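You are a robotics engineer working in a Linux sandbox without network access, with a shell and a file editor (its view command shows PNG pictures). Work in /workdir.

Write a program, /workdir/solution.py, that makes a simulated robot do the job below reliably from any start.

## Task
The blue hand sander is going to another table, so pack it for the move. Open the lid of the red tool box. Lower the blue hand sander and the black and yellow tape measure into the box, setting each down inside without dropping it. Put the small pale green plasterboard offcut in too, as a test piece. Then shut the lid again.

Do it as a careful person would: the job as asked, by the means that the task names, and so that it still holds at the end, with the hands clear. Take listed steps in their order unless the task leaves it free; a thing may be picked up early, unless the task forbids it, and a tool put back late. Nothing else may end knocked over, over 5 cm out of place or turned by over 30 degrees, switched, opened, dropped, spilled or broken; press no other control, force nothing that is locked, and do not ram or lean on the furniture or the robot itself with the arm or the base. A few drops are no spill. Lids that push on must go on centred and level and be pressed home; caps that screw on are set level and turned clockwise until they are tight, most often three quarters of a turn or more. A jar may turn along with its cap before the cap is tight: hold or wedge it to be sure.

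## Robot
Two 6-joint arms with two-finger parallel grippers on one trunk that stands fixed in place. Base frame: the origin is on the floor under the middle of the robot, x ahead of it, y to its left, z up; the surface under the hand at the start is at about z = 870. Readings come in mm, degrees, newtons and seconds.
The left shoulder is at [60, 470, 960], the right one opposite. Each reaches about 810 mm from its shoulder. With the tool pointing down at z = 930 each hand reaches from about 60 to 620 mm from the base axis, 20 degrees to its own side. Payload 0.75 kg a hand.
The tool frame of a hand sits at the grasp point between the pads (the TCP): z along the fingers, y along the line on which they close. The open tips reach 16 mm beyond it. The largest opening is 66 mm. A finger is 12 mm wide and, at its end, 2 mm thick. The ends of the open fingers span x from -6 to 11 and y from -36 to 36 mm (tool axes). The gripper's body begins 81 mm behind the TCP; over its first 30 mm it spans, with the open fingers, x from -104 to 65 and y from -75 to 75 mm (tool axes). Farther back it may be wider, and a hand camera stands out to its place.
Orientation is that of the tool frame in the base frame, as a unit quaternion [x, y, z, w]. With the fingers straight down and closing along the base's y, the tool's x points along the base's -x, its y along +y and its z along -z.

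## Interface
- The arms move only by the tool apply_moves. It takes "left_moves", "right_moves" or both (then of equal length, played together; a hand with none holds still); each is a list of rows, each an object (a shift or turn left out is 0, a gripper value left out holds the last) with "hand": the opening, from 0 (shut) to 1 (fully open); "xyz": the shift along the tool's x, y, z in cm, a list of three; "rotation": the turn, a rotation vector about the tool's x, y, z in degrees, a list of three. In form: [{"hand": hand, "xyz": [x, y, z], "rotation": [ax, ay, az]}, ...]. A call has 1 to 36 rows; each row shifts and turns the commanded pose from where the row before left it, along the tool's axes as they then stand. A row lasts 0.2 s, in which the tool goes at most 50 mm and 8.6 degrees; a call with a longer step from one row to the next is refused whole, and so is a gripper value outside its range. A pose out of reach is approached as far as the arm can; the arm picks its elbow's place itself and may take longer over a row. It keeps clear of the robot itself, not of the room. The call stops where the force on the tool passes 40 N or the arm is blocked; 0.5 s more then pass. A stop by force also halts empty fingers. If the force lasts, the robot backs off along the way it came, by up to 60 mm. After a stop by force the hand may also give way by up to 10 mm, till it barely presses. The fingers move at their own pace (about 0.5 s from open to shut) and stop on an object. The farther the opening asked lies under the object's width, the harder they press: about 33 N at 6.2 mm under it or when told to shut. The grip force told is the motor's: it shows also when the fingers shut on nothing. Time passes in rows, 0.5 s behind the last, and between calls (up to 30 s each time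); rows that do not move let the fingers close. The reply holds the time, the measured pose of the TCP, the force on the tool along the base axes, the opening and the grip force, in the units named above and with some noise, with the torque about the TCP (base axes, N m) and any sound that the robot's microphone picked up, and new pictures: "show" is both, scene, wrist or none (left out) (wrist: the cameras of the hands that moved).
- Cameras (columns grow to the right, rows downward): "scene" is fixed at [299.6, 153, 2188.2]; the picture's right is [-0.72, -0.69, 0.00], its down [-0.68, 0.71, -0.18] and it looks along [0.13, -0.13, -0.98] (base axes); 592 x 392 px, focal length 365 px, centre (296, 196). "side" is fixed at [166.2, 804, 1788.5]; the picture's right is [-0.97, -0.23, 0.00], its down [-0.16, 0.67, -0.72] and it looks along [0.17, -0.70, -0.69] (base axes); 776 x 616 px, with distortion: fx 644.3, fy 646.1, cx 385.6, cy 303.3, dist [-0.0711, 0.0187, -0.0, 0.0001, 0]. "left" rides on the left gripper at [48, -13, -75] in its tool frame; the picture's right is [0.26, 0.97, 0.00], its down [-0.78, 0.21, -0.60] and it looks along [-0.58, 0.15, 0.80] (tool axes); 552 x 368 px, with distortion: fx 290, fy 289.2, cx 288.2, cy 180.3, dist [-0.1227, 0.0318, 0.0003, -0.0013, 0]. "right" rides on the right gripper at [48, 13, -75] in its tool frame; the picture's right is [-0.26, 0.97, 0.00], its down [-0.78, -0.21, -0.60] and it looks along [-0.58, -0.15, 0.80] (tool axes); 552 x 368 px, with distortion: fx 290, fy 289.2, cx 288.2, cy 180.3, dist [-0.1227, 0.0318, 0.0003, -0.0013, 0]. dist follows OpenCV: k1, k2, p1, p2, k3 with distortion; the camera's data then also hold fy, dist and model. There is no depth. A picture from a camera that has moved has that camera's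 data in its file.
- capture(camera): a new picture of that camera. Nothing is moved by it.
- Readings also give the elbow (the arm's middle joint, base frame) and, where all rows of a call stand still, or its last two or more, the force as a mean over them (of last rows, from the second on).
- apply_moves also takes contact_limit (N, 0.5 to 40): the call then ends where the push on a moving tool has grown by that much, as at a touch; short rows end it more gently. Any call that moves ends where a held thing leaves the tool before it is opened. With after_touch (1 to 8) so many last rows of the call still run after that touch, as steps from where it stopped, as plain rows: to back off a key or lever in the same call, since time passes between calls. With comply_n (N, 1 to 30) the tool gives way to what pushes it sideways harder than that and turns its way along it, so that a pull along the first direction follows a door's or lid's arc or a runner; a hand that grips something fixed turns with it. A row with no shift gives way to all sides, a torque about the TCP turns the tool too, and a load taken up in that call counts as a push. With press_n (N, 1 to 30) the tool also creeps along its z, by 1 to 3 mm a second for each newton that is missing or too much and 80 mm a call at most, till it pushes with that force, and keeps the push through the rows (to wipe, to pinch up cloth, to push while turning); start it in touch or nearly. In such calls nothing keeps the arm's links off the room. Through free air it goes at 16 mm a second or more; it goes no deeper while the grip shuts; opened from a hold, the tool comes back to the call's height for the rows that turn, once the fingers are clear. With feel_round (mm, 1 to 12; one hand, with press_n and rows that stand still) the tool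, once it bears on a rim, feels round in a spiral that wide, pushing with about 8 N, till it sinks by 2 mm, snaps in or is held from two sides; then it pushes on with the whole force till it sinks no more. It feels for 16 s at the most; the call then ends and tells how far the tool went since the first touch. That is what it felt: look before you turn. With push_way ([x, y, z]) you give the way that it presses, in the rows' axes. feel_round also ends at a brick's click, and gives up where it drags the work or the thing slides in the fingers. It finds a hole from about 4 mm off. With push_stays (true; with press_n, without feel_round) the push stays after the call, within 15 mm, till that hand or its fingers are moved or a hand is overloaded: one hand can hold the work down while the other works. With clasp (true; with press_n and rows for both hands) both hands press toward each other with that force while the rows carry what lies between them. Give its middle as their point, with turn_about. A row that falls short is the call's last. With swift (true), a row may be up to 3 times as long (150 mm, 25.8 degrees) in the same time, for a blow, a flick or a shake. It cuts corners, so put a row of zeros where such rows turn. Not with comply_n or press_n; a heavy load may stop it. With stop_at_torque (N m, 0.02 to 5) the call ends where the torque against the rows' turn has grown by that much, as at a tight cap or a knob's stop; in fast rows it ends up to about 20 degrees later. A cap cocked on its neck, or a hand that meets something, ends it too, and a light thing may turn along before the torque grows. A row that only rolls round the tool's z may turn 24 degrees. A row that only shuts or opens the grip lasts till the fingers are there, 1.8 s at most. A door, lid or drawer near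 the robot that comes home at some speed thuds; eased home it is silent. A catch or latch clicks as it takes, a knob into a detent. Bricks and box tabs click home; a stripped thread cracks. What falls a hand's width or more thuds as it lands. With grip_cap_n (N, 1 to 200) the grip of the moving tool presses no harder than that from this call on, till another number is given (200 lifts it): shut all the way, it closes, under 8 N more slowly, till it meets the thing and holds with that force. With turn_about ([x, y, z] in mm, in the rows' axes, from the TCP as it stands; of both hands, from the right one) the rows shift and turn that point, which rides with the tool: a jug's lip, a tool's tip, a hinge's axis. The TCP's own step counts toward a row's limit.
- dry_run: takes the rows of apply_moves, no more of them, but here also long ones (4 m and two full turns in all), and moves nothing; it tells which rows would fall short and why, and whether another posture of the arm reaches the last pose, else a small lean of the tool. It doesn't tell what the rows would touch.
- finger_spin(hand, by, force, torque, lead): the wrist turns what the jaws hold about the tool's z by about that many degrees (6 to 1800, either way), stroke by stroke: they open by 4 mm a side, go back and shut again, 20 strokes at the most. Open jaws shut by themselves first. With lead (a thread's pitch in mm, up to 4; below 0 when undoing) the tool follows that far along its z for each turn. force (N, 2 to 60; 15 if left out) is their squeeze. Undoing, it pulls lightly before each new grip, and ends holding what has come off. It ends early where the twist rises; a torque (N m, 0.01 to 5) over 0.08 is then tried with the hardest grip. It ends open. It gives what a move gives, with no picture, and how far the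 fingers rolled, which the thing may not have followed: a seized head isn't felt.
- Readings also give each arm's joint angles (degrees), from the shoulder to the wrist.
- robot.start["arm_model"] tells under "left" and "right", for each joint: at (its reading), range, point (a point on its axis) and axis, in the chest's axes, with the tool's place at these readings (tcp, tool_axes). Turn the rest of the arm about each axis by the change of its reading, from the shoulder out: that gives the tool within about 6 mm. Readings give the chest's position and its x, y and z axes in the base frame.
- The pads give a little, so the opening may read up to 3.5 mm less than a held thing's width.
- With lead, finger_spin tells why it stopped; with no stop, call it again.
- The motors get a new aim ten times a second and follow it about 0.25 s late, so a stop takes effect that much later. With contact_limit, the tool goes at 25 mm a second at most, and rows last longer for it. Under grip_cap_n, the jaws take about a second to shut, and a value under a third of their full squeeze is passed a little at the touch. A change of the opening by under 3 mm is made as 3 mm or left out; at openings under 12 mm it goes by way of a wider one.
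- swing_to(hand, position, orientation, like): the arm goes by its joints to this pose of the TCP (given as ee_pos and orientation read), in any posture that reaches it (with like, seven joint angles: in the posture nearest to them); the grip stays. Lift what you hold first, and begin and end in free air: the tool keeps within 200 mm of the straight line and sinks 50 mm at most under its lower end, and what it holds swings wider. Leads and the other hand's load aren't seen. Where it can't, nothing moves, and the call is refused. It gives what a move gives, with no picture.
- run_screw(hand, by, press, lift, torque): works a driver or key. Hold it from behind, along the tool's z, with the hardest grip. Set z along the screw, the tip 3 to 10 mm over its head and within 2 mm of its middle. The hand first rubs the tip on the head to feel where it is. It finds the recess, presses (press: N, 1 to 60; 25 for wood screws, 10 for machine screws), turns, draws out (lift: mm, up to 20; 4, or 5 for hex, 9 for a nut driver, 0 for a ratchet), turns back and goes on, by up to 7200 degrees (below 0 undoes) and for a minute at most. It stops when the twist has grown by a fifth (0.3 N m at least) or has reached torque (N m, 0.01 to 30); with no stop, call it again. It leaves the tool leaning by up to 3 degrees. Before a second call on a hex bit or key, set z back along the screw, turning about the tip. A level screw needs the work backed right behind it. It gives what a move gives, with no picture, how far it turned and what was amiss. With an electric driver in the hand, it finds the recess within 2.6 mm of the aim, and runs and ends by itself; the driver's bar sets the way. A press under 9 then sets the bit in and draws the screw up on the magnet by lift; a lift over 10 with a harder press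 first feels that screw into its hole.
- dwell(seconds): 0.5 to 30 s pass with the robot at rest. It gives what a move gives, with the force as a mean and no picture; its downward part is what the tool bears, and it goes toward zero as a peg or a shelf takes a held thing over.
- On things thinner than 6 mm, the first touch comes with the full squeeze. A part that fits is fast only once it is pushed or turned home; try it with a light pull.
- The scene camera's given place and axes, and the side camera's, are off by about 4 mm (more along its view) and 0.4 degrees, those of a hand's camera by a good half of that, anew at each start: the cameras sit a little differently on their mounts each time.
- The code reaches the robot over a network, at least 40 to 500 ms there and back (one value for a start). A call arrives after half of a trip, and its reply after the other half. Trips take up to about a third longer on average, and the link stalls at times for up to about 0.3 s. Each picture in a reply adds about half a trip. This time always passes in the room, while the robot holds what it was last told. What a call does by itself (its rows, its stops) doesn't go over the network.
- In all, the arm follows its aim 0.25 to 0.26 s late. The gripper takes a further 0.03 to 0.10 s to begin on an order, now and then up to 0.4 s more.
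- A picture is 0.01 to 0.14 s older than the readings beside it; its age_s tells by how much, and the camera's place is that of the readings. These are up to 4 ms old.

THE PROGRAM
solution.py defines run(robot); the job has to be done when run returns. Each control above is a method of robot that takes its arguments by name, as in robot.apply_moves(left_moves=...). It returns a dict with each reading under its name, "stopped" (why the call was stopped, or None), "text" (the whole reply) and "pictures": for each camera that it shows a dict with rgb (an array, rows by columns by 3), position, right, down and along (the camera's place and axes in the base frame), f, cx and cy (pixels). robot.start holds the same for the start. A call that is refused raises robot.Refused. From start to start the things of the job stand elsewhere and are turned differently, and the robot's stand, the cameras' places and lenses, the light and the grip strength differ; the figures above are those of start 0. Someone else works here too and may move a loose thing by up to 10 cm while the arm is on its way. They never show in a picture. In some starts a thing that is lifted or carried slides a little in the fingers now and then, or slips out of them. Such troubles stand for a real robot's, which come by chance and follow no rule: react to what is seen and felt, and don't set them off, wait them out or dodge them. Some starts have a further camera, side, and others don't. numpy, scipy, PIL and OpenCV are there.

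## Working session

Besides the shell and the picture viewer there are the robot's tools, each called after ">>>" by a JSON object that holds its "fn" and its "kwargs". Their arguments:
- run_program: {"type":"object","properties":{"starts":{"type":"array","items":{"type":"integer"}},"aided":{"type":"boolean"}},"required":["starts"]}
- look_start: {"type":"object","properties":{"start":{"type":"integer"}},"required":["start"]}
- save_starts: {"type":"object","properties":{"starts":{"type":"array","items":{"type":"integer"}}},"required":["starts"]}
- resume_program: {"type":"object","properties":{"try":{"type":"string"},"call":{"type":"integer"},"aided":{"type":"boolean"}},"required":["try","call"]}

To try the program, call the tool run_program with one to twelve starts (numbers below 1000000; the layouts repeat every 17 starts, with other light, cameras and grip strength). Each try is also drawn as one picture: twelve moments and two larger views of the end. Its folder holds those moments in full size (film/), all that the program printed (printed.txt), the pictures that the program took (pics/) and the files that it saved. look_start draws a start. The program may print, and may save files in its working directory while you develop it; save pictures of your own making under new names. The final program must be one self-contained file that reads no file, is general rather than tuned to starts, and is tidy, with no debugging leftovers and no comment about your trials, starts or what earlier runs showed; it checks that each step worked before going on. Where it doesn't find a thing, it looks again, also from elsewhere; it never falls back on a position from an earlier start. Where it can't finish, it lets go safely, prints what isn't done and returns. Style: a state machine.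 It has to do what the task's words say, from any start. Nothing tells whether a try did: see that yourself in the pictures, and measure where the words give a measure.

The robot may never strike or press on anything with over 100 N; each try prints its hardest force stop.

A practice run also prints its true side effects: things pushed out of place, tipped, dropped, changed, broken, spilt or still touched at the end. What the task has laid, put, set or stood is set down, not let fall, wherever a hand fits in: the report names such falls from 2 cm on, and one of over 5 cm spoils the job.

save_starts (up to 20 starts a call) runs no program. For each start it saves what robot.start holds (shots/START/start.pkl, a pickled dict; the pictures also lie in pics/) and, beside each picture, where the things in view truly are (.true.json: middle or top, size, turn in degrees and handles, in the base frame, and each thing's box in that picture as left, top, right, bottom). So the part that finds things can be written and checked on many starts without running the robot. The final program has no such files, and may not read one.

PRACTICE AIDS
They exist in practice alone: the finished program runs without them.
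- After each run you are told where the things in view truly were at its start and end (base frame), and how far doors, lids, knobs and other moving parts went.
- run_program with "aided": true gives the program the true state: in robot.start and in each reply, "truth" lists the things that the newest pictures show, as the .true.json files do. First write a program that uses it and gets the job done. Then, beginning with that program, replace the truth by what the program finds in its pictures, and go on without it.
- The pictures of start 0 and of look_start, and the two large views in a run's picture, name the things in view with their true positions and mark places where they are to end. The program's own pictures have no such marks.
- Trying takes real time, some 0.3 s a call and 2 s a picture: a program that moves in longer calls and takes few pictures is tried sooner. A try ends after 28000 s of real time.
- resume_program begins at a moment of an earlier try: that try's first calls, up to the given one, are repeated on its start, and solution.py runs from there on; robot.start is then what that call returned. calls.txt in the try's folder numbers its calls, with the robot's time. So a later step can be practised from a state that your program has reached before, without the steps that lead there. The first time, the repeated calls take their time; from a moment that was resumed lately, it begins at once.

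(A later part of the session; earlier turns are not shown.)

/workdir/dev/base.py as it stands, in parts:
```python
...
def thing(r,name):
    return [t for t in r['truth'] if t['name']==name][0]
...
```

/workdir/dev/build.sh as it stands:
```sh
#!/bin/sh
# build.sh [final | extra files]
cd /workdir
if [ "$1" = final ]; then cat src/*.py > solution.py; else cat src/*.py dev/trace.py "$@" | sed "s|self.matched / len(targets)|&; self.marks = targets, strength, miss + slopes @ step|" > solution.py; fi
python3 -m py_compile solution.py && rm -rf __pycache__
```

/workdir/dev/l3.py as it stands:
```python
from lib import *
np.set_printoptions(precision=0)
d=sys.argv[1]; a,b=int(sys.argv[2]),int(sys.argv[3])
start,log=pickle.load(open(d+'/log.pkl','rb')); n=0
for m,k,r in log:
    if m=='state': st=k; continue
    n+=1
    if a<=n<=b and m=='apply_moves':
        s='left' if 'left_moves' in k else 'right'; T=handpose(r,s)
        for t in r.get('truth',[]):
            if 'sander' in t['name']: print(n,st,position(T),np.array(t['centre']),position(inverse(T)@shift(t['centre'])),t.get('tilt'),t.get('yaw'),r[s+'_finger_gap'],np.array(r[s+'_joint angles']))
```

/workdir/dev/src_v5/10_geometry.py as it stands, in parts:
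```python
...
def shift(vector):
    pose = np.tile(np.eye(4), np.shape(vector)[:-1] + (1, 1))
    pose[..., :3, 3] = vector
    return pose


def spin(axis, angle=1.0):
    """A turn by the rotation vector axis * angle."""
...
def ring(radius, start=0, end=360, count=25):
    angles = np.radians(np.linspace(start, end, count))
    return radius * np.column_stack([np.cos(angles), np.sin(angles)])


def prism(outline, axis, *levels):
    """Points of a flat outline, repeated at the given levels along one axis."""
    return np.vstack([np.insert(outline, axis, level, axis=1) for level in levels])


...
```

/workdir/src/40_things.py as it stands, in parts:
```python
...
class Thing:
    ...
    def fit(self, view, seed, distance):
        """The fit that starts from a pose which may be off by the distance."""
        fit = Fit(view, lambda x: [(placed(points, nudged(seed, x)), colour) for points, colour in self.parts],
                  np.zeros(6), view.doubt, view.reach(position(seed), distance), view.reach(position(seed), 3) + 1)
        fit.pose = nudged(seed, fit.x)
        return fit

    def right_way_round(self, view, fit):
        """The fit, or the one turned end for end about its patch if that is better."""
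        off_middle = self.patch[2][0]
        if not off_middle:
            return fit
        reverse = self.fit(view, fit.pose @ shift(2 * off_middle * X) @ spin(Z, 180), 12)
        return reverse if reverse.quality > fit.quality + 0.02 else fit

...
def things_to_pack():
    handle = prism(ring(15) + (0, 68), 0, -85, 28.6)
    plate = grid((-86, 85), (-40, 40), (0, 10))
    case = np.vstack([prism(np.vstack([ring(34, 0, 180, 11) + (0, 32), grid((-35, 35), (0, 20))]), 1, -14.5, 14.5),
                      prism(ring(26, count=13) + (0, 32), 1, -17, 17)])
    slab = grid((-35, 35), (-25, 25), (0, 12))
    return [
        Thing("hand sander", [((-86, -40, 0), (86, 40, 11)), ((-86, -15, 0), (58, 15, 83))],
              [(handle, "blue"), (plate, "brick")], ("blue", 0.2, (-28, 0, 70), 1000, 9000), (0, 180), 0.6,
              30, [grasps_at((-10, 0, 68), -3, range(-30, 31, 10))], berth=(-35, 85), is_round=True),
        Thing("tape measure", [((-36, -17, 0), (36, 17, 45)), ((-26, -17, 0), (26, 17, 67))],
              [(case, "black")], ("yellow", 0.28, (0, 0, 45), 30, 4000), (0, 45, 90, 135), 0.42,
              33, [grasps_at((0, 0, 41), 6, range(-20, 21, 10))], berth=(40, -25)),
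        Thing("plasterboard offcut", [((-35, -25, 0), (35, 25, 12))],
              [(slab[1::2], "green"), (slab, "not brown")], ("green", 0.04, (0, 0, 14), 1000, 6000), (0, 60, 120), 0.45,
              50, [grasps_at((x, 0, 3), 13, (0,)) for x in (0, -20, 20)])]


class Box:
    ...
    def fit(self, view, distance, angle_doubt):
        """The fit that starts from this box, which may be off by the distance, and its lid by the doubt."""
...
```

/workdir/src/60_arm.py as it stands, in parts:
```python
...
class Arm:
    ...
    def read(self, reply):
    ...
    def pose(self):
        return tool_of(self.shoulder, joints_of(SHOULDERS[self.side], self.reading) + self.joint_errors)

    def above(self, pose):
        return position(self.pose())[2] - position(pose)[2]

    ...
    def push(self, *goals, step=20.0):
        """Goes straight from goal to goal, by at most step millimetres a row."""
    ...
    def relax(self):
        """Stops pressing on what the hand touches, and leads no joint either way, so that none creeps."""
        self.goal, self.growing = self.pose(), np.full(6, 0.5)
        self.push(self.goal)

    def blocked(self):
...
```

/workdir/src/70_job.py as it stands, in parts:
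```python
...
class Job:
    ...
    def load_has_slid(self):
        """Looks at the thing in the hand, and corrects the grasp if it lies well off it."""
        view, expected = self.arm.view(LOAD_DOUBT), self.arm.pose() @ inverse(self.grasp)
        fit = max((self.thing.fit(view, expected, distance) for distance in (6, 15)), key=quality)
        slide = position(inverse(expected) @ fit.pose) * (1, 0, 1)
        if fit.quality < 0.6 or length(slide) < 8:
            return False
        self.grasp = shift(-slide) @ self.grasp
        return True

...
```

```bash
cd /workdir && python3 - <<'E'
import re
def sub(f,a,b):
    s=open(f).read(); assert s.count(a)==1,(f,a,s.count(a)); open(f,'w').write(s.replace(a,b))
sub('src/40_things.py','handle = prism(ring(15) + (0, 68), 0, -85, 28.6)','handle = prism(ring(15) + (0, 68), 0, *np.linspace(-85, 28.6, 6))')
sub('src/70_job.py','fit = max((self.thing.fit(view, expected, distance) for distance in (6, 15)), key=quality)','fit = max((self.thing.fit(view, expected, distance) for distance in (6, 15)), key=lambda fit: fit.matched)')
E
cd dev; sed -i "s/^VAR=.*/VAR={'now':(new,things(None))}/" l2.py; python3 l2.py; sed -n 296,325p ../src/70_job.py; awk 'length>120' ../src/*.py
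```

```text
 sander now      63 false 1 [9.] fixed [0.25 0.44 0.17 0.51] worse [0 0 4 0]
measure now      63 false 0 [] fixed [0.05 0.   0.08 0.08] worse [0 0 0 0]
 offcut now      63 false 1 [9.] fixed [0.94 0.94 0.73 0.78] worse [0 0 0 0]
            view, pose = self.view_of_lid(arm), arm.pose()
            seeds = [pose @ spin(Z, twist) @ inverse(pose) @ self.box.pose for twist in (-8, 0, 8)]
            fit = max((Box(seed, self.box.angle).fit(view, 30, 0) for seed in seeds), key=lambda fit: fit.matched)
            true_pose = self.box.pose @ inverse(fit.box.pose) @ pose
            if fit.quality < 0.55 or length(position(true_pose) - position(pose)) > 35:
                raise Setback(f"the {arm.side} hand does not see the lid where it should be")
            arm.calibrate(true_pose)
            self.table_top.note(self.fixed_view())
            self.park()
        return self.decide

    def decide(self):
        """Chooses the next step of the job."""
        waiting = [thing for thing in self.things if not thing.packed]
        lid_open = self.box.angle == Box.OPEN
        self.choose_lid_hands()
        if lid_open and self.choose_retaking():
            return self.approach
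        if not waiting:
            return self.take_open_lid if lid_open else self.finish
        least = GRAZING_MARGIN if self.dead_ends else TIGHT_MARGIN
        for wanted, most_shifts in ((FAIR_MARGIN, 2), (least, 6)):
            if lid_open and self.choose_move(waiting[0], True, wanted):
                return self.approach
            awkward = waiting[0] if lid_open else self.first_awkward(waiting, wanted)
            if awkward is None:
                return self.raise_lid
            if awkward.shifts < most_shifts and self.choose_shift(awkward, least):
                return self.approach
        self.dead_ends += 1
```

```bash
cd /workdir && dev/build.sh && echo built
```

```text
built
```

>>> {"fn": "run_program", "kwargs": {"starts": [595016,8007,367216,209,210,211,212,213,214,216,217,219], "aided": true}}

```text
start 595016: the program ran to its end; ended at 404 s after 213 calls; force stops 0; side effects: none; picture: runs/052_start595016/film.png
truly, at the start (base frame, mm): fitter's tool box lid middle [464.0, -73.0, 1037.0], turned to -0.0 degrees (shut 0.0, open 105.0); hand sander middle [503.0, 276.0, 911.0], turned 17.0 degrees; fitter's tool box middle [465.0, -73.0, 931.0], turned -88.0 degrees; tape measure middle [391.0, -465.0, 903.0], turned 0.0 degrees; plasterboard offcut middle [719.0, -457.0, 880.0], turned -62.0 degrees; steel pipe middle [577.0, 422.0, 902.0], turned -90.0 degrees
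truly, at the end (base frame, mm): fitter's tool box lid middle [474.0, -75.0, 1037.0], turned to -0.0 degrees (shut 0.0, open 105.0); hand sander middle [437.0, 6.0, 915.0], turned -89.0 degrees; fitter's tool box middle [475.0, -75.0, 931.0], turned -88.0 degrees; tape measure middle [513.0, -103.0, 907.0], turned 46.0 degrees; plasterboard offcut middle [468.0, -192.0, 880.0], turned -118.0 degrees; steel pipe middle [577.0, 422.0, 902.0], turned -90.0 degrees
truly, parts that move: fitter's tool box lid turns from 0 (shut) to 105 (open) degrees: -0 at the start, -0 to 105 on the way, -0 at the end
[#213] the sander, the tape measure and the offcut are in the box, and its lid is shut
rss 161 drag raise_lid pick set_down pick set_down pick set_down take_open_lid finish t=403.8

start 8007: the program ran to its end; ended at 386 s after 198 calls; force stops 0; side effects: none; picture: runs/052_start8007/film.png
truly, at the start (base frame, mm): fitter's tool box lid middle [464.0, -23.0, 1037.0], turned to -0.0 degrees (shut 0.0, open 105.0); hand sander middle [462.0, 330.0, 911.0], turned -107.0 degrees; fitter's tool box middle [465.0, -23.0, 931.0], turned -109.0 degrees; tape measure middle [443.0, -432.0, 903.0], turned -113.0 degrees; plasterboard offcut middle [655.0, -442.0, 880.0], turned -29.0 degrees; steel pipe middle [577.0, 522.0, 902.0], turned -90.0 degrees
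truly, at the end (base frame, mm): fitter's tool box lid middle [468.0, -23.0, 1037.0], turned to -0.0 degrees (shut 0.0, open 105.0); hand sander middle [457.0, 67.0, 915.0], turned -109.0 degrees; fitter's tool box middle [469.0, -23.0, 931.0], turned -109.0 degrees; tape measure middle [502.0, -59.0, 907.0], turned -155.0 degrees; plasterboard offcut middle [445.0, -148.0, 880.0], turned -79.0 degrees; steel pipe middle [577.0, 522.0, 902.0], turned -90.0 degrees
truly, parts that move: fitter's tool box lid turns from 0 (shut) to 105 (open) degrees: -0 at the start, -0 to 105 on the way, -0 at the end
[#198] the sander, the tape measure and the offcut are in the box, and its lid is shut
rss 159 raise_lid pick set_down pick set_down pick set_down take_open_lid finish t=384.8

start 367216: the program ran to its end; ended at 441 s after 225 calls; force stops 0; side effects: none; picture: runs/052_start367216/film.png
truly, at the start (base frame, mm): fitter's tool box lid middle [464.0, -73.0, 1037.0], turned to -0.0 degrees (shut 0.0, open 105.0); hand sander middle [503.0, 276.0, 911.0], turned 17.0 degrees; fitter's tool box middle [465.0, -73.0, 931.0], turned -88.0 degrees; tape measure middle [391.0, -465.0, 903.0], turned 0.0 degrees; plasterboard offcut middle [719.0, -457.0, 880.0], turned -62.0 degrees; steel pipe middle [577.0, 422.0, 902.0], turned -90.0 degrees
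truly, at the end (base frame, mm): fitter's tool box lid middle [472.0, -74.0, 1037.0], turned to -0.0 degrees (shut 0.0, open 105.0); hand sander middle [435.0, 11.0, 915.0], turned -89.0 degrees; fitter's tool box middle [473.0, -74.0, 931.0], turned -89.0 degrees; tape measure middle [514.0, -99.0, 907.0], turned 45.0 degrees; plasterboard offcut middle [465.0, -190.0, 880.0], turned -119.0 degrees; steel pipe middle [577.0, 422.0, 902.0], turned -90.0 degrees
truly, parts that move: fitter's tool box lid turns from 0 (shut) to 105 (open) degrees: -0 at the start, -0 to 105 on the way, -0 at the end
[#225] the sander, the tape measure and the offcut are in the box, and its lid is shut
rss 161 drag raise_lid pick set_down pick set_down pick set_down take_open_lid finish t=440.2

start 209: the program ran to its end; ended at 412 s after 243 calls; force stops 0; side effects: none; picture: runs/052_start209/film.png
truly, at the start (base frame, mm): fitter's tool box lid middle [438.0, -90.0, 1037.0], turned to -0.0 degrees (shut 0.0, open 105.0); hand sander middle [417.0, 277.0, 911.0], turned 139.0 degrees; fitter's tool box middle [439.0, -90.0, 931.0], turned -79.0 degrees; tape measure middle [542.0, -366.0, 903.0], turned -41.0 degrees; plasterboard offcut middle [665.0, -301.0, 880.0], turned 2.0 degrees; steel pipe middle [527.0, 472.0, 902.0], turned -90.0 degrees
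truly, at the end (base frame, mm): fitter's tool box lid middle [453.0, -81.0, 1037.0], turned to -0.0 degrees (shut 0.0, open 105.0); hand sander middle [409.0, 0.0, 915.0], turned 100.0 degrees; fitter's tool box middle [454.0, -80.0, 931.0], turned -81.0 degrees; tape measure middle [499.0, -112.0, 907.0], turned 54.0 degrees; plasterboard offcut middle [459.0, -194.0, 880.0], turned 53.0 degrees; steel pipe middle [527.0, 472.0, 902.0], turned -90.0 degrees
truly, parts that move: fitter's tool box lid turns from 0 (shut) to 105 (open) degrees: -0 at the start, -0 to 105 on the way, -0 at the end
[#243] the sander, the tape measure and the offcut are in the box, and its lid is shut
rss 167 pick set_down drag raise_lid pick set_down pick set_down pick set_down take_open_lid finish t=411.6

start 210: the program ran to its end; ended at 421 s after 238 calls; force stops 0; side effects: none; picture: runs/052_start210/film.png
truly, at the start (base frame, mm): fitter's tool box lid middle [469.0, -70.0, 1037.0], turned to -0.0 degrees (shut 0.0, open 105.0); hand sander middle [442.0, 225.0, 911.0], turned -16.0 degrees; fitter's tool box middle [470.0, -70.0, 931.0], turned -90.0 degrees; tape measure middle [442.0, -454.0, 903.0], turned -83.0 degrees; plasterboard offcut middle [639.0, -328.0, 880.0], turned -7.0 degrees; steel pipe middle [527.0, 472.0, 902.0], turned -90.0 degrees
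truly, at the end (base frame, mm): fitter's tool box lid middle [478.0, -67.0, 1037.0], turned to -0.0 degrees (shut 0.0, open 105.0); hand sander middle [449.0, 20.0, 915.0], turned -91.0 degrees; fitter's tool box middle [479.0, -67.0, 931.0], turned -91.0 degrees; tape measure middle [516.0, -90.0, 907.0], turned 45.0 degrees; plasterboard offcut middle [462.0, -185.0, 880.0], turned -121.0 degrees; steel pipe middle [527.0, 472.0, 902.0], turned -90.0 degrees
truly, parts that move: fitter's tool box lid turns from 0 (shut) to 105 (open) degrees: -0 at the start, -0 to 105 on the way, -0 at the end
[#238] the sander, the tape measure and the offcut are in the box, and its lid is shut
rss 164 pick set_down raise_lid pick set_down pick set_down pick set_down take_open_lid finish t=420.7

start 211: the program ran to its end; ended at 381 s after 233 calls; force stops 0; side effects: none; picture: runs/052_start211/film.png
truly, at the start (base frame, mm): fitter's tool box lid middle [372.0, -100.0, 1037.0], turned to -0.0 degrees (shut 0.0, open 105.0); hand sander middle [359.0, 277.0, 911.0], turned 45.0 degrees; fitter's tool box middle [373.0, -100.0, 931.0], turned -89.0 degrees; tape measure middle [293.0, -348.0, 903.0], turned 26.0 degrees; plasterboard offcut middle [650.0, -468.0, 880.0], turned 27.0 degrees; steel pipe middle [477.0, 472.0, 902.0], turned -90.0 degrees
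truly, at the end (base frame, mm): fitter's tool box lid middle [379.0, -108.0, 1037.0], turned to -0.0 degrees (shut 0.0, open 105.0); hand sander middle [346.0, -19.0, 915.0], turned -91.0 degrees; fitter's tool box middle [380.0, -108.0, 931.0], turned -91.0 degrees; tape measure middle [420.0, -138.0, 907.0], turned 42.0 degrees; plasterboard offcut middle [398.0, -238.0, 880.0], turned -77.0 degrees; steel pipe middle [477.0, 472.0, 902.0], turned -90.0 degrees
truly, parts that move: fitter's tool box lid turns from 0 (shut) to 105 (open) degrees: -0 at the start, -0 to 105 on the way, -0 at the end
[#233] the sander, the tape measure and the offcut are in the box, and its lid is shut
rss 174 raise_lid pick set_down pick set_down pick set_down pick set_down take_open_lid finish t=380.9

start 212: the program ran to its end; ended at 381 s after 237 calls; force stops 0; side effects: none; picture: runs/052_start212/film.png
truly, at the start (base frame, mm): fitter's tool box lid middle [401.0, -1.0, 1037.0], turned to -0.0 degrees (shut 0.0, open 105.0); hand sander middle [395.0, 401.0, 911.0], turned -62.0 degrees; fitter's tool box middle [402.0, -1.0, 931.0], turned -81.0 degrees; tape measure middle [493.0, -399.0, 903.0], turned -18.0 degrees; plasterboard offcut middle [654.0, -355.0, 880.0], turned -46.0 degrees; steel pipe middle [527.0, 572.0, 902.0], turned -90.0 degrees
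truly, at the end (base frame, mm): fitter's tool box lid middle [409.0, 0.0, 1037.0], turned to -0.0 degrees (shut 0.0, open 105.0); hand sander middle [366.0, 82.0, 915.0], turned -81.0 degrees; fitter's tool box middle [410.0, 0.0, 931.0], turned -81.0 degrees; tape measure middle [447.0, -24.0, 907.0], turned 53.0 degrees; plasterboard offcut middle [417.0, -123.0, 880.0], turned 69.0 degrees; steel pipe middle [527.0, 572.0, 902.0], turned -90.0 degrees
truly, parts that move: fitter's tool box lid turns from 0 (shut) to 105 (open) degrees: -0 at the start, -0 to 105 on the way, -0 at the end
[#237] the sander, the tape measure and the offcut are in the box, and its lid is shut
rss 180 pick set_down raise_lid pick set_down pick set_down pick set_down take_open_lid finish t=381.3

start 213: the program ran to its end; ended at 422 s after 276 calls; force stops 0; side effects: none; picture: runs/052_start213/film.png
truly, at the start (base frame, mm): fitter's tool box lid middle [370.0, -119.0, 1037.0], turned to -0.0 degrees (shut 0.0, open 105.0); hand sander middle [388.0, 211.0, 911.0], turned -172.0 degrees; fitter's tool box middle [371.0, -119.0, 931.0], turned -104.0 degrees; tape measure middle [326.0, -495.0, 903.0], turned -92.0 degrees; plasterboard offcut middle [598.0, -311.0, 880.0], turned 77.0 degrees; steel pipe middle [477.0, 472.0, 902.0], turned -90.0 degrees
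truly, at the end (base frame, mm): fitter's tool box lid middle [385.0, -121.0, 1037.0], turned to -0.0 degrees (shut 0.0, open 105.0); hand sander middle [377.0, -28.0, 915.0], turned -105.0 degrees; fitter's tool box middle [386.0, -122.0, 931.0], turned -104.0 degrees; tape measure middle [427.0, -161.0, 907.0], turned 29.0 degrees; plasterboard offcut middle [354.0, -226.0, 880.0], turned 29.0 degrees; steel pipe middle [477.0, 472.0, 902.0], turned -90.0 degrees
truly, parts that move: fitter's tool box lid turns from 0 (shut) to 105 (open) degrees: -0 at the start, -0 to 105 on the way, -0 at the end
[#147] pick: the tape measure has moved
[#276] the sander, the tape measure and the offcut are in the box, and its lid is shut
rss 184 pick set_down raise_lid pick set_down pick recover pick set_down pick set_down take_open_lid finish t=421.7

start 214: the program ran to its end; ended at 410 s after 236 calls; force stops 0; side effects: none; picture: runs/052_start214/film.png
truly, at the start (base frame, mm): fitter's tool box lid middle [437.0, -44.0, 1037.0], turned to -0.0 degrees (shut 0.0, open 105.0); hand sander middle [500.0, 284.0, 911.0], turned -50.0 degrees; fitter's tool box middle [438.0, -44.0, 931.0], turned -102.0 degrees; tape measure middle [400.0, -341.0, 903.0], turned 55.0 degrees; plasterboard offcut middle [651.0, -441.0, 880.0], turned 75.0 degrees; steel pipe middle [577.0, 472.0, 902.0], turned -90.0 degrees
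truly, at the end (base frame, mm): fitter's tool box lid middle [443.0, -43.0, 1037.0], turned to -0.0 degrees (shut 0.0, open 105.0); hand sander middle [431.0, 47.0, 915.0], turned -102.0 degrees; fitter's tool box middle [444.0, -43.0, 931.0], turned -101.0 degrees; tape measure middle [477.0, -74.0, 907.0], turned 32.0 degrees; plasterboard offcut middle [409.0, -152.0, 880.0], turned 48.0 degrees; steel pipe middle [577.0, 472.0, 902.0], turned -90.0 degrees
truly, parts that move: fitter's tool box lid turns from 0 (shut) to 105 (open) degrees: -0 at the start, -0 to 105 on the way, -0 at the end
[#236] the sander, the tape measure and the offcut are in the box, and its lid is shut
rss 166 pick set_down raise_lid pick set_down pick set_down pick set_down take_open_lid finish t=409.9

start 216: the program ran to its end; ended at 434 s after 231 calls; force stops 0; side effects: none; picture: runs/052_start216/film.png
truly, at the start (base frame, mm): fitter's tool box lid middle [415.0, 44.0, 1037.0], turned to -0.0 degrees (shut 0.0, open 105.0); hand sander middle [475.0, 380.0, 911.0], turned -119.0 degrees; fitter's tool box middle [416.0, 44.0, 931.0], turned -84.0 degrees; tape measure middle [438.0, -367.0, 903.0], turned -114.0 degrees; plasterboard offcut middle [614.0, -282.0, 880.0], turned -144.0 degrees; steel pipe middle [527.0, 572.0, 902.0], turned -90.0 degrees
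truly, at the end (base frame, mm): fitter's tool box lid middle [417.0, 47.0, 1037.0], turned to -0.0 degrees (shut 0.0, open 105.0); hand sander middle [370.0, 130.0, 915.0], turned 98.0 degrees; fitter's tool box middle [418.0, 47.0, 931.0], turned -83.0 degrees; plasterboard offcut middle [410.0, -71.0, 880.0], turned -128.0 degrees; steel pipe middle [527.0, 572.0, 902.0], turned -90.0 degrees
truly, parts that move: fitter's tool box lid turns from 0 (shut) to 105 (open) degrees: -0 at the start, -0 to 105 on the way, -0 at the end
[#231] the sander, the tape measure and the offcut are in the box, and its lid is shut
rss 181 pick set_down raise_lid pick set_down pick set_down pick set_down take_open_lid finish t=433.1

start 217: the program ran to its end; ended at 411 s after 231 calls; force stops 0; side effects: none; picture: runs/052_start217/film.png
truly, at the start (base frame, mm): fitter's tool box lid middle [361.0, -42.0, 1037.0], turned to -0.0 degrees (shut 0.0, open 105.0); hand sander middle [433.0, 289.0, 911.0], turned 38.0 degrees; fitter's tool box middle [362.0, -42.0, 931.0], turned -84.0 degrees; tape measure middle [552.0, -418.0, 903.0], turned -109.0 degrees; plasterboard offcut middle [724.0, -358.0, 880.0], turned 158.0 degrees; steel pipe middle [527.0, 472.0, 902.0], turned -90.0 degrees
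truly, at the end (base frame, mm): fitter's tool box lid middle [379.0, -29.0, 1037.0], turned to -0.0 degrees (shut 0.0, open 105.0); hand sander middle [345.0, 59.0, 915.0], turned -83.0 degrees; fitter's tool box middle [380.0, -29.0, 931.0], turned -84.0 degrees; tape measure middle [432.0, -53.0, 907.0], turned -130.0 degrees; plasterboard offcut middle [387.0, -149.0, 880.0], turned -115.0 degrees; steel pipe middle [527.0, 472.0, 902.0], turned -90.0 degrees
truly, parts that move: fitter's tool box lid turns from 0 (shut) to 105 (open) degrees: -0 at the start, -0 to 105 on the way, -0 at the end
[#231] the sander, the tape measure and the offcut are in the box, and its lid is shut
rss 163 pick set_down raise_lid pick set_down pick set_down pick set_down take_open_lid finish t=410.5

start 219: the program ran to its end; ended at 325 s after 197 calls; force stops 0; side effects: none; picture: runs/052_start219/film.png
truly, at the start (base frame, mm): fitter's tool box lid middle [379.0, 0.0, 1037.0], turned to -0.0 degrees (shut 0.0, open 105.0); hand sander middle [466.0, 328.0, 911.0], turned 75.0 degrees; fitter's tool box middle [380.0, 0.0, 931.0], turned -101.0 degrees; tape measure middle [357.0, -301.0, 903.0], turned -163.0 degrees; plasterboard offcut middle [592.0, -334.0, 880.0], turned -178.0 degrees; steel pipe middle [527.0, 522.0, 902.0], turned -90.0 degrees
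truly, at the end (base frame, mm): fitter's tool box lid middle [389.0, 8.0, 1037.0], turned to -0.0 degrees (shut 0.0, open 105.0); hand sander middle [379.0, 100.0, 915.0], turned 79.0 degrees; fitter's tool box middle [390.0, 8.0, 931.0], turned -100.0 degrees; tape measure middle [425.0, -35.0, 907.0], turned -148.0 degrees; plasterboard offcut middle [358.0, -104.0, 880.0], turned -146.0 degrees; steel pipe middle [527.0, 522.0, 902.0], turned -90.0 degrees
truly, parts that move: fitter's tool box lid turns from 0 (shut) to 105 (open) degrees: -0 at the start, -0 to 105 on the way, -0 at the end
[#197] the sander, the tape measure and the offcut are in the box, and its lid is shut
rss 159 raise_lid pick set_down pick set_down pick set_down take_open_lid finish t=325.0
```

```bash
cd /workdir && cat dev/audit.py | head -50; python3 dev/audit.py 'runs/052*' 2>&1 | cut -c1-200 | tail -40; grep -n -B12 -A12 "has moved" runs/052_start213/trace.txt | cut -c1-160
```

```text
import sys,glob,pickle,re,numpy as np,os
N=["hand sander","tape measure","plasterboard offcut"]; B="fitter's tool box"
shifts=[]
for d in sorted(sum((glob.glob(a) for a in sys.argv[1:]),[])):
    if not os.path.exists(d+'/log.pkl'): continue
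    start,log=pickle.load(open(d+'/log.pkl','rb'))
    if 'truth' not in start: continue
    def T(r): return {t['name']:t for t in r.get('truth') or [] if not (t['name']==N[2] and t['centre'][0]>800)}
    last=T(start); b0=np.array(last[B]['centre']); st=''; notes=[]; n=0; mx=0; fmax=0; held=None
    for m,k,r in log:
        if m=='state': st=k; continue
        n+=1; now=T(r)
        rows=k.get('left_moves') or k.get('right_moves') or []
        for nm in N:
            if nm in now and nm in last:
                dz=last[nm]['centre'][2]-now[nm]['centre'][2]
                if rows and rows[0].get('hand',0)>0 and dz>=4: notes.append(f'#{n} {st} {nm[-6:]} fell {dz:.0f}')
                if now[nm].get('tilt',0)>25 and last[nm].get('tilt',0)<=25: notes.append(f"#{n} {st} {nm[-6:]} tilt {now[nm]['tilt']}")
                dd=np.linalg.norm(np.subtract(now[nm]['centre'],last[nm]['centre']))
                if dd>8 and st in('raise_lid','prop_lid','swing_open','calibrate') and now[nm]['centre'][2]<920: notes.append(f'#{n} {st} {nm[-6:]} moved {dd:.0f}')
        if B in now:
            dd=np.linalg.norm(np.subtract(now[B]['centre'],last[B]['centre']))
            if dd>(4 if st in('approach','pick','carry','set_down','drag','survey') else 14): notes.append(f'#{n} {st} box {dd:.0f}')
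            if now[B].get('tilt',0)>4 and last[B].get('tilt',0)<=4: notes.append(f"#{n} {st} box tilt {now[B]['tilt']}")
        if 'thud' in r.get('text',''): notes.append(f'#{n} {st} thud')
        if r.get('stopped'): notes.append(f'#{n} {st} stop')
        last.update(now)
    b=last[B]; s=np.linalg.norm(np.subtract(b['centre'],b0)); shifts.append(s)
    if s>25: notes.append(f'box shift {s:.0f}')
    a=np.radians(b['yaw']); R=np.array([[np.cos(a),np.sin(a)],[-np.sin(a),np.cos(a)]])
    for nm,z in zip(N,(915,907,880)):
        p=R@np.subtract(last[nm]['centre'],b['centre'])[:2]
        if abs(p[0])>190 or abs(p[1])>95 or abs(last[nm]['centre'][2]-z)>2 or last[nm].get('tilt',0)>3: notes.append(f"END {nm} {p.round()} z{last[nm]['centre'][2]} tilt {last[nm].get('tilt')}")
    if notes: print(d.split('/')[-1],'; '.join(notes[:12]))
print(len(shifts),'runs; box shift',np.percentile(shifts,[50,90,100]).round())
052_start219 #76 set_down sander fell 6
12 runs; box shift [10. 18. 22.]
172-   tape measure True [ 336. -502.  870.] -80.8 False
173-== decide #141
174-  move tape measure True 13.0 tilt 12 joints [  2.   1. 118. -14.  60.  89.] spot [ 35. -25.   5.] 45.0
175-== approach #141
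176-   #142 t222 r travel<approach n15 p[ 333. -470.  981.] e[ 1.9 -1.1 -0.1] r0.2 lag4.1 g66.0 F[ 2 -2  8]
177-  #143 sight 17.72863300804486 [ 324. -489.  869.] -86.6 q0.81 m57 x[-8.2 13.  -0.4 -0.  -4.4 -5.7]
178-  move tape measure True 13.0 tilt 12 joints [  5.   0. 119. -14.  62.  98.] spot [ 35. -25.   5.] 45.0
179-   #144 t226 r travel<approach n2 p[ 323. -456.  980.] e[ 1.1 -1.3 -1.5] r0.5 lag-1.4 g66.0 F[12  1  1]
180-  #145 sight 6.916631281702363 [ 324. -487.  870.] -93.5 q0.81 m54 x[ 22.5 -12.4  -0.4   1.2  -4.4 -33.9]
181-== pick #145
182-   #146 t228 r pick n2 p[ 326. -469.  957.] e[0.5 0.2 0.1] r0.2 lag4.3 g66.0 F[2 2 7]
183-  #147 sight 176.51487011424499 [ 323. -487.  869.] 90.0 q0.84 m65 x[  5.5  34.7  -2.5   0.8  -2.1 -35.9]
184:pick: the tape measure has moved
185-== recover #147
186-   #148 t229 l wait<recover n2 p[ 298.  470. 1157.] e[-2.5  0.8 -1.1] r0.3 lag-2.8 g66.0 F[ 7 -1  3]
187-   #149 t230 r wait<recover n2 p[ 325. -470.  956.] e[ 0.2 -0.5 -0.8] r0.2 lag3.4 g66.0 F[0 1 7]
188-   #150 t231 l grip<recover n2 p[ 298.  470. 1157.] e[-2.7  0.9 -1.1] r0.3 lag-2.8 g66.0 F[ 6 -1  2]
189-   #151 t232 l grip<recover n2 p[ 298.  470. 1157.] e[-2.7  0.9 -1.1] r0.3 lag-2.8 g66.0 F[ 5 -1  3]
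190-   #152 t233 r grip<recover n2 p[ 325. -470.  955.] e[-0.1 -0.5 -1.3] r0.2 lag2.9 g66.0 F[-1  2  5]
191-   #153 t236 r back_off<recover n9 p[ 326. -459. 1005.] e[-0.   2.8  1.1] r0.6 lag-6.7 g66.0 F[  1   1 -10]
192-   #154 t236 r grip<recover n2 p[ 326. -459. 1006.] e[0.2 2.8 1.4] r0.6 lag-6.4 g66.0 F[ 2  0 -8]
193-== survey #154
194-   #155 t240 r travel<park n16 p[ 301. -470. 1158.] e[ 0.7  0.3 -0.4] r0.4 lag-6.2 g66.0 F[  1   2 -11]
195-  #156 box True [ 382. -113.  870.] -15.1 105.0 q0.80 m135 x[-0.7  0.2 -0.2  0.  -0.1 -0.   0. ]
196-   hand sander True [371. -21. 875.] -105.1 True
```

View /workdir/runs/052_start216/film.png

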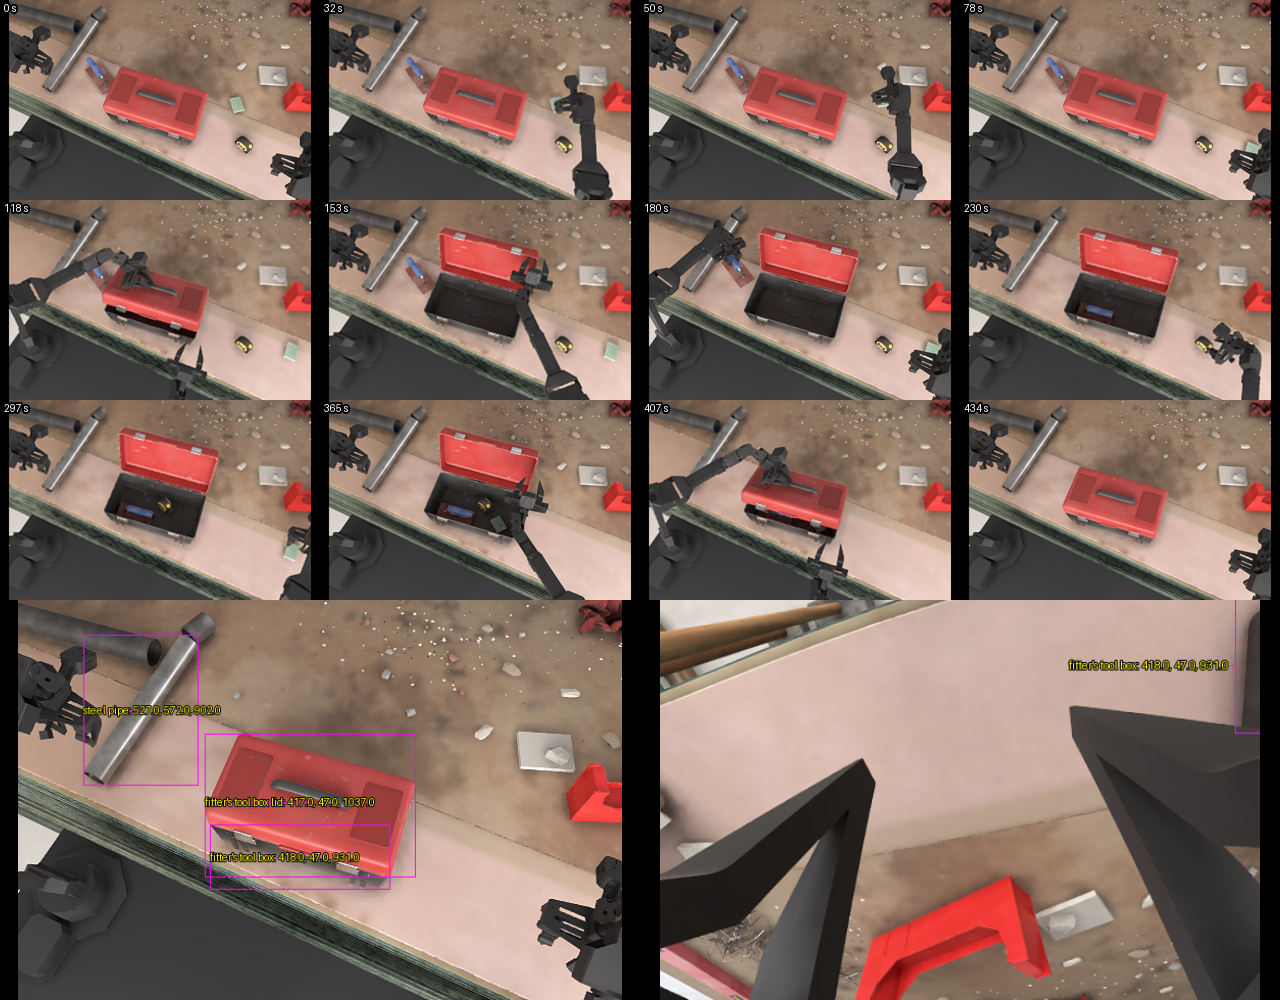

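```bash
cd /workdir && grep -n -A22 "== set_down #6" runs/052_start219/trace.txt | cut -c1-150; cd dev; python3 l3.py ../runs/052_start219 56 78; cat r1.py; cd ..; python3 dev/r1.py 'runs/052*' | tail -20
```

```text
82:== set_down #65
83-   #66 t123 l set_down n3 p[ 360.   82. 1073.] e[-2.4 -0.9 -7.4] r1.4 lag0.1 g27.3 F[0 0 2]
84-   #67 t124 l settle<set_down n1 p[ 360.   82. 1079.] e[-2.2 -1.3 -0.5] r0.3 lag-27.1 g27.3 F[ 1 -2 -8]
85-   #68 t125 l set_down n4 p[ 364.   82. 1039.] e[ 1.8 -0.9 -1.2] r0.1 lag-19.2 g27.3 F[ 17 -23   7]
86-   #69 t127 l set_down n6 p[362.  84. 984.] e[0.  0.7 3.5] r0.5 lag-7.3 g27.3 F[  7 -10   3]
87-   #70 t128 l land<set_down n4 p[364.  83. 951.] e[ 1.7 -0.1 -2.8] r0.4 lag1.3 g27.3 F[ 1 -2  3]
88-   #71 t129 l land<set_down n1 p[364.  83. 948.] e[ 1.8  0.4 -3.4] r0.4 lag0.7 g27.3 F[ 3 -4  5]
89-   #72 t130 l land<set_down n1 p[364.  83. 945.] e[ 1.6  0.6 -2.9] r0.4 lag1.2 g27.3 F[ 2 -3  4]
90-   #73 t131 l land<set_down n1 p[364.  83. 944.] e[ 1.6  0.5 -1.2] r0.3 lag2.8 g27.3 F[ 5 -6  9]
91-   #74 t132 l land<set_down n1 p[364.  83. 943.] e[1.7 0.1 1.3] r0.3 lag5.4 g27.3 F[ 7 -8 16]
92-   #75 t132 l relax<land n1 p[368.  82. 949.] e[ 4.2 -0.8  5.6] r0.7 lag-6.6 g27.3 F[-12  14  -7]
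93-   #76 t134 l grip<set_down n2 p[369.  82. 950.] e[ 5.2 -1.1  6.9] r1.0 lag-5.2 g48.3 F[-11  13  -6]
94-   #77 t137 l set_down n15 p[ 364.   82. 1103.] e[ 1.9 -0.8  8.3] r1.1 lag-19.7 g48.3 F[ 0  1 -9]
95-   #78 t138 l grip<set_down n2 p[ 364.   83. 1106.] e[ 1.7 -0.  10.8] r1.4 lag-17.2 g65.9 F[  9 -10   1]
96-== survey #78
97-   #79 t143 l travel<park n20 p[ 299.  470. 1159.] e[-0.7 -0.4  1.4] r0.4 lag-0.2 g65.9 F[10 -1  8]
98-  #80 box True [382.   2. 870.] -11.3 105.0 q0.77 m154 x[ 0.  -0.6 -0.3 -0.  -0.   0.1  0. ]
99-   hand sander True [364.  92. 875.] 78.7 True
100-   tape measure True [ 357. -304.  870.] 17.6 False
101-   plasterboard offcut True [ 593. -338.  870.] 1.6 False
102-== decide #80
103-  move tape measure True 13.0 tilt 12 joints [ 31.   8. 111.  -4.  49.  16.] spot [ 35. -35.   5.] 45.0
104-== approach #80
56 pick [468. 332. 979.] [466. 328. 911.] [-8. -1. 68.] 0 75.0 52.1 [ 20.  15.   0.  86.  -3.  79. -86.]
57 pick [466. 327. 973.] [466. 328. 911.] [-3. -0. 62.] 0 75.0 52.1 [ 21.  15.   0.  86.  -3.  78. -86.]
58 pick [466. 325. 972.] [466. 328. 911.] [-0. -1. 61.] 0 75.0 52.1 [ 21.  15.   0.  86.  -3.  78. -86.]
59 pick [465. 322. 941.] [466. 328. 911.] [ 4. -1. 30.] 0 75.0 52.1 [ 21.  17.   0.  90.  -3.  72. -85.]
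60 pick [465. 322. 940.] [465. 329. 911.] [ 5. -2. 29.] 0 75.0 27.3 [ 21.  17.   0.  91.  -3.  72. -85.]
61 pick [ 464.  324. 1006.] [464. 330. 977.] [ 4. -1. 29.] 1 75.0 27.3 [ 21.  14.   0.  81.  -3.  85. -86.]
63 carry [ 361.   90. 1096.] [ 361.   98. 1068.] [ 8. -4. 28.] 2 78.0 27.3 [ 53.  27.   0.  44.  -4. 106. -50.]
66 set_down [ 362.   88. 1072.] [ 361.   98. 1045.] [ 7. -4. 28.] 2 78.0 27.3 [ 53.  30.   0.  44.  -3. 107. -51.]
67 set_down [ 362.   88. 1079.] [ 362.   97. 1052.] [ 8. -3. 27.] 1 78.0 27.3 [ 53.  30.   0.  43.  -3. 107. -51.]
68 set_down [ 367.   89. 1038.] [ 366.   97. 1011.] [ 7. -4. 28.] 1 79.0 27.3 [ 52.  28.   0.  55.  -3.  97. -51.]
69 set_down [365.  90. 983.] [364.  99. 955.] [ 7. -4. 28.] 0 79.0 27.3 [ 52.  26.   0.  68.  -3.  86. -50.]
70 set_down [367.  90. 951.] [366.  98. 923.] [ 7. -3. 28.] 1 79.0 27.3 [ 52.  28.   0.  71.  -3.  81. -50.]
71 set_down [367.  90. 947.] [366.  99. 920.] [ 7. -4. 28.] 1 79.0 27.3 [ 52.  28.   0.  72.  -3.  80. -50.]
72 set_down [367.  90. 945.] [366.  99. 917.] [ 7. -4. 28.] 1 79.0 27.3 [ 52.  28.   0.  72.  -3.  80. -50.]
73 set_down [367.  90. 944.] [366.  99. 916.] [ 7. -4. 28.] 0 79.0 27.3 [ 52.  28.   0.  72.  -3.  80. -50.]
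74 set_down [367.  90. 943.] [366.  98. 915.] [ 7. -4. 28.] 0 79.0 27.3 [ 52.  28.   0.  73.  -3.  79. -50.]
75 set_down [371.  89. 949.] [371.  97. 921.] [ 7. -3. 28.] 1 79.0 27.3 [ 52.  28.   0.  72.  -4.  80. -51.]
76 set_down [372.  88. 950.] [374.  96. 915.] [ 6. -2. 35.] 0 79.0 48.3 [ 52.  28.   0.  71.  -4.  80. -51.]
77 set_down [ 366.   89. 1103.] [374.  96. 915.] [  8. -10. 188.] 0 79.0 48.3 [ 52.  29.   0.  40.  -3. 108. -51.]
78 set_down [ 366.   89. 1106.] [374.  96. 915.] [  7. -11. 190.] 0 79.0 65.9 [ 53.  29.   0.  40.  -4. 108. -51.]
import re,glob,sys,numpy as np,collections
D=collections.defaultdict(list)
def P(l): return np.array(re.search(r' p\[(.*?)\]',l).group(1).split(),float)
def E(l): return np.array(re.search(r' e\[(.*?)\]',l).group(1).split(),float)
for d in sorted(sum((glob.glob(a) for a in sys.argv[1:]),[])):
    try: L=[l for l in open(d+'/trace.txt').read().split('\n') if ' lag' in l]
    except: continue
    for i,l in enumerate(L[:-1]):
        if ' relax<' in l and 'grip<' in L[i+1]:
            k=re.search(r'grip<(\w+)',L[i+1]).group(1); lag=float(re.search(r'lag(\S+)',l).group(1))
            D[k].append((E(L[i+1])[2],lag,d[-12:]))
for k,v in D.items():
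    A=np.array([x[:2] for x in v]); print(k,len(v),'rise',np.percentile(A[:,0],[0,5,50,95,99,100]).round(1),'lag',np.percentile(A[:,1],[0,5,50,95,100]).round(1),sorted(v)[-4:])
set_down 44 rise [-1.2 -0.1  0.2  1.2  4.6  6.9] lag [-21.6 -15.9  -9.8  -4.3  -3.1] [(np.float64(0.8), -13.0, '052_start212'), (np.float64(1.3), -12.5, '052_start210'), (np.float64(1.6), -8.2, '052_start212'), (np.float64(6.9), -6.6, '052_start219')]
take_handle 24 rise [-2.3 -1.6 -0.4  1.3  1.6  1.7] lag [-16.3 -13.5  -8.8  -5.   -4.2] [(np.float64(1.1), -9.0, '052_start212'), (np.float64(1.2), -6.9, '052_start213'), (np.float64(1.3), -16.3, '_start595016'), (np.float64(1.7), -11.7, '052_start214')]
pick 18 rise [0.  0.1 0.7 2.6 4.2 4.6] lag [-14.8 -13.4 -10.1  -4.3  -2.1] [(np.float64(1.1), -14.8, '052_start217'), (np.float64(2.2), -11.3, '052_start211'), (np.float64(2.2), -11.3, '052_start219'), (np.float64(4.6), -7.6, '052_start212')]
```

```bash
cd /workdir && python3 - <<'E'
def sub(f,a,b):
    s=open(f).read(); assert s.count(a)==1,(f,a,s.count(a)); open(f,'w').write(s.replace(a,b))
sub('src/60_arm.py','''        """Stops pressing on what the hand touches, and leads no joint either way, so that none creeps."""
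        self.goal, self.growing = self.pose(), np.full(6, 0.5)
        self.push(self.goal)
''','''        """Stops pressing on what the hand rests on, without leaving it. No joint is led, so that none creeps."""
        self.goal, self.growing = self.pose(), np.full(6, 0.5)
        self.push(self.goal)
        if self.above(self.goal) > 2.5:
            self.push(shift(-4 * Z) @ self.goal)
''')
sub('src/40_things.py','''        """The fit, or the one turned end for end about its patch if that is better."""
        off_middle = self.patch[2][0]
        if not off_middle:
            return fit
''','''        """The fit, or the one turned end for end about its patch if that is better. A thing whose
        ends are alike stays the way round that it was."""
        off_middle = self.patch[2][0]
        if not off_middle:
            fit.pose = fit.pose @ spin(Z, 180 if fit.pose[:3, 0] @ self.pose[:3, 0] < 0 else 0)
            return fit
''')
E
grep -n "right_way_round" src/*.py; awk 'length>120' src/*.py; dev/build.sh && cat runs/052_start219/calls.txt | sed -n 64,78p | cut -c1-100
```

```text
src/40_things.py:62:    def right_way_round(self, view, fit):
src/70_job.py:159:        fit = thing.right_way_round(view, fit)
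64 121.5 s capture
65 121.6 s capture
66 122.9 s apply_moves
67 123.7 s apply_moves
68 125.1 s apply_moves
69 126.9 s apply_moves
70 128.4 s apply_moves
71 129.2 s apply_moves
72 130.0 s apply_moves
73 130.8 s apply_moves
74 131.6 s apply_moves
75 132.3 s apply_moves
76 133.5 s apply_moves
77 137.1 s apply_moves
78 138.3 s apply_moves
```

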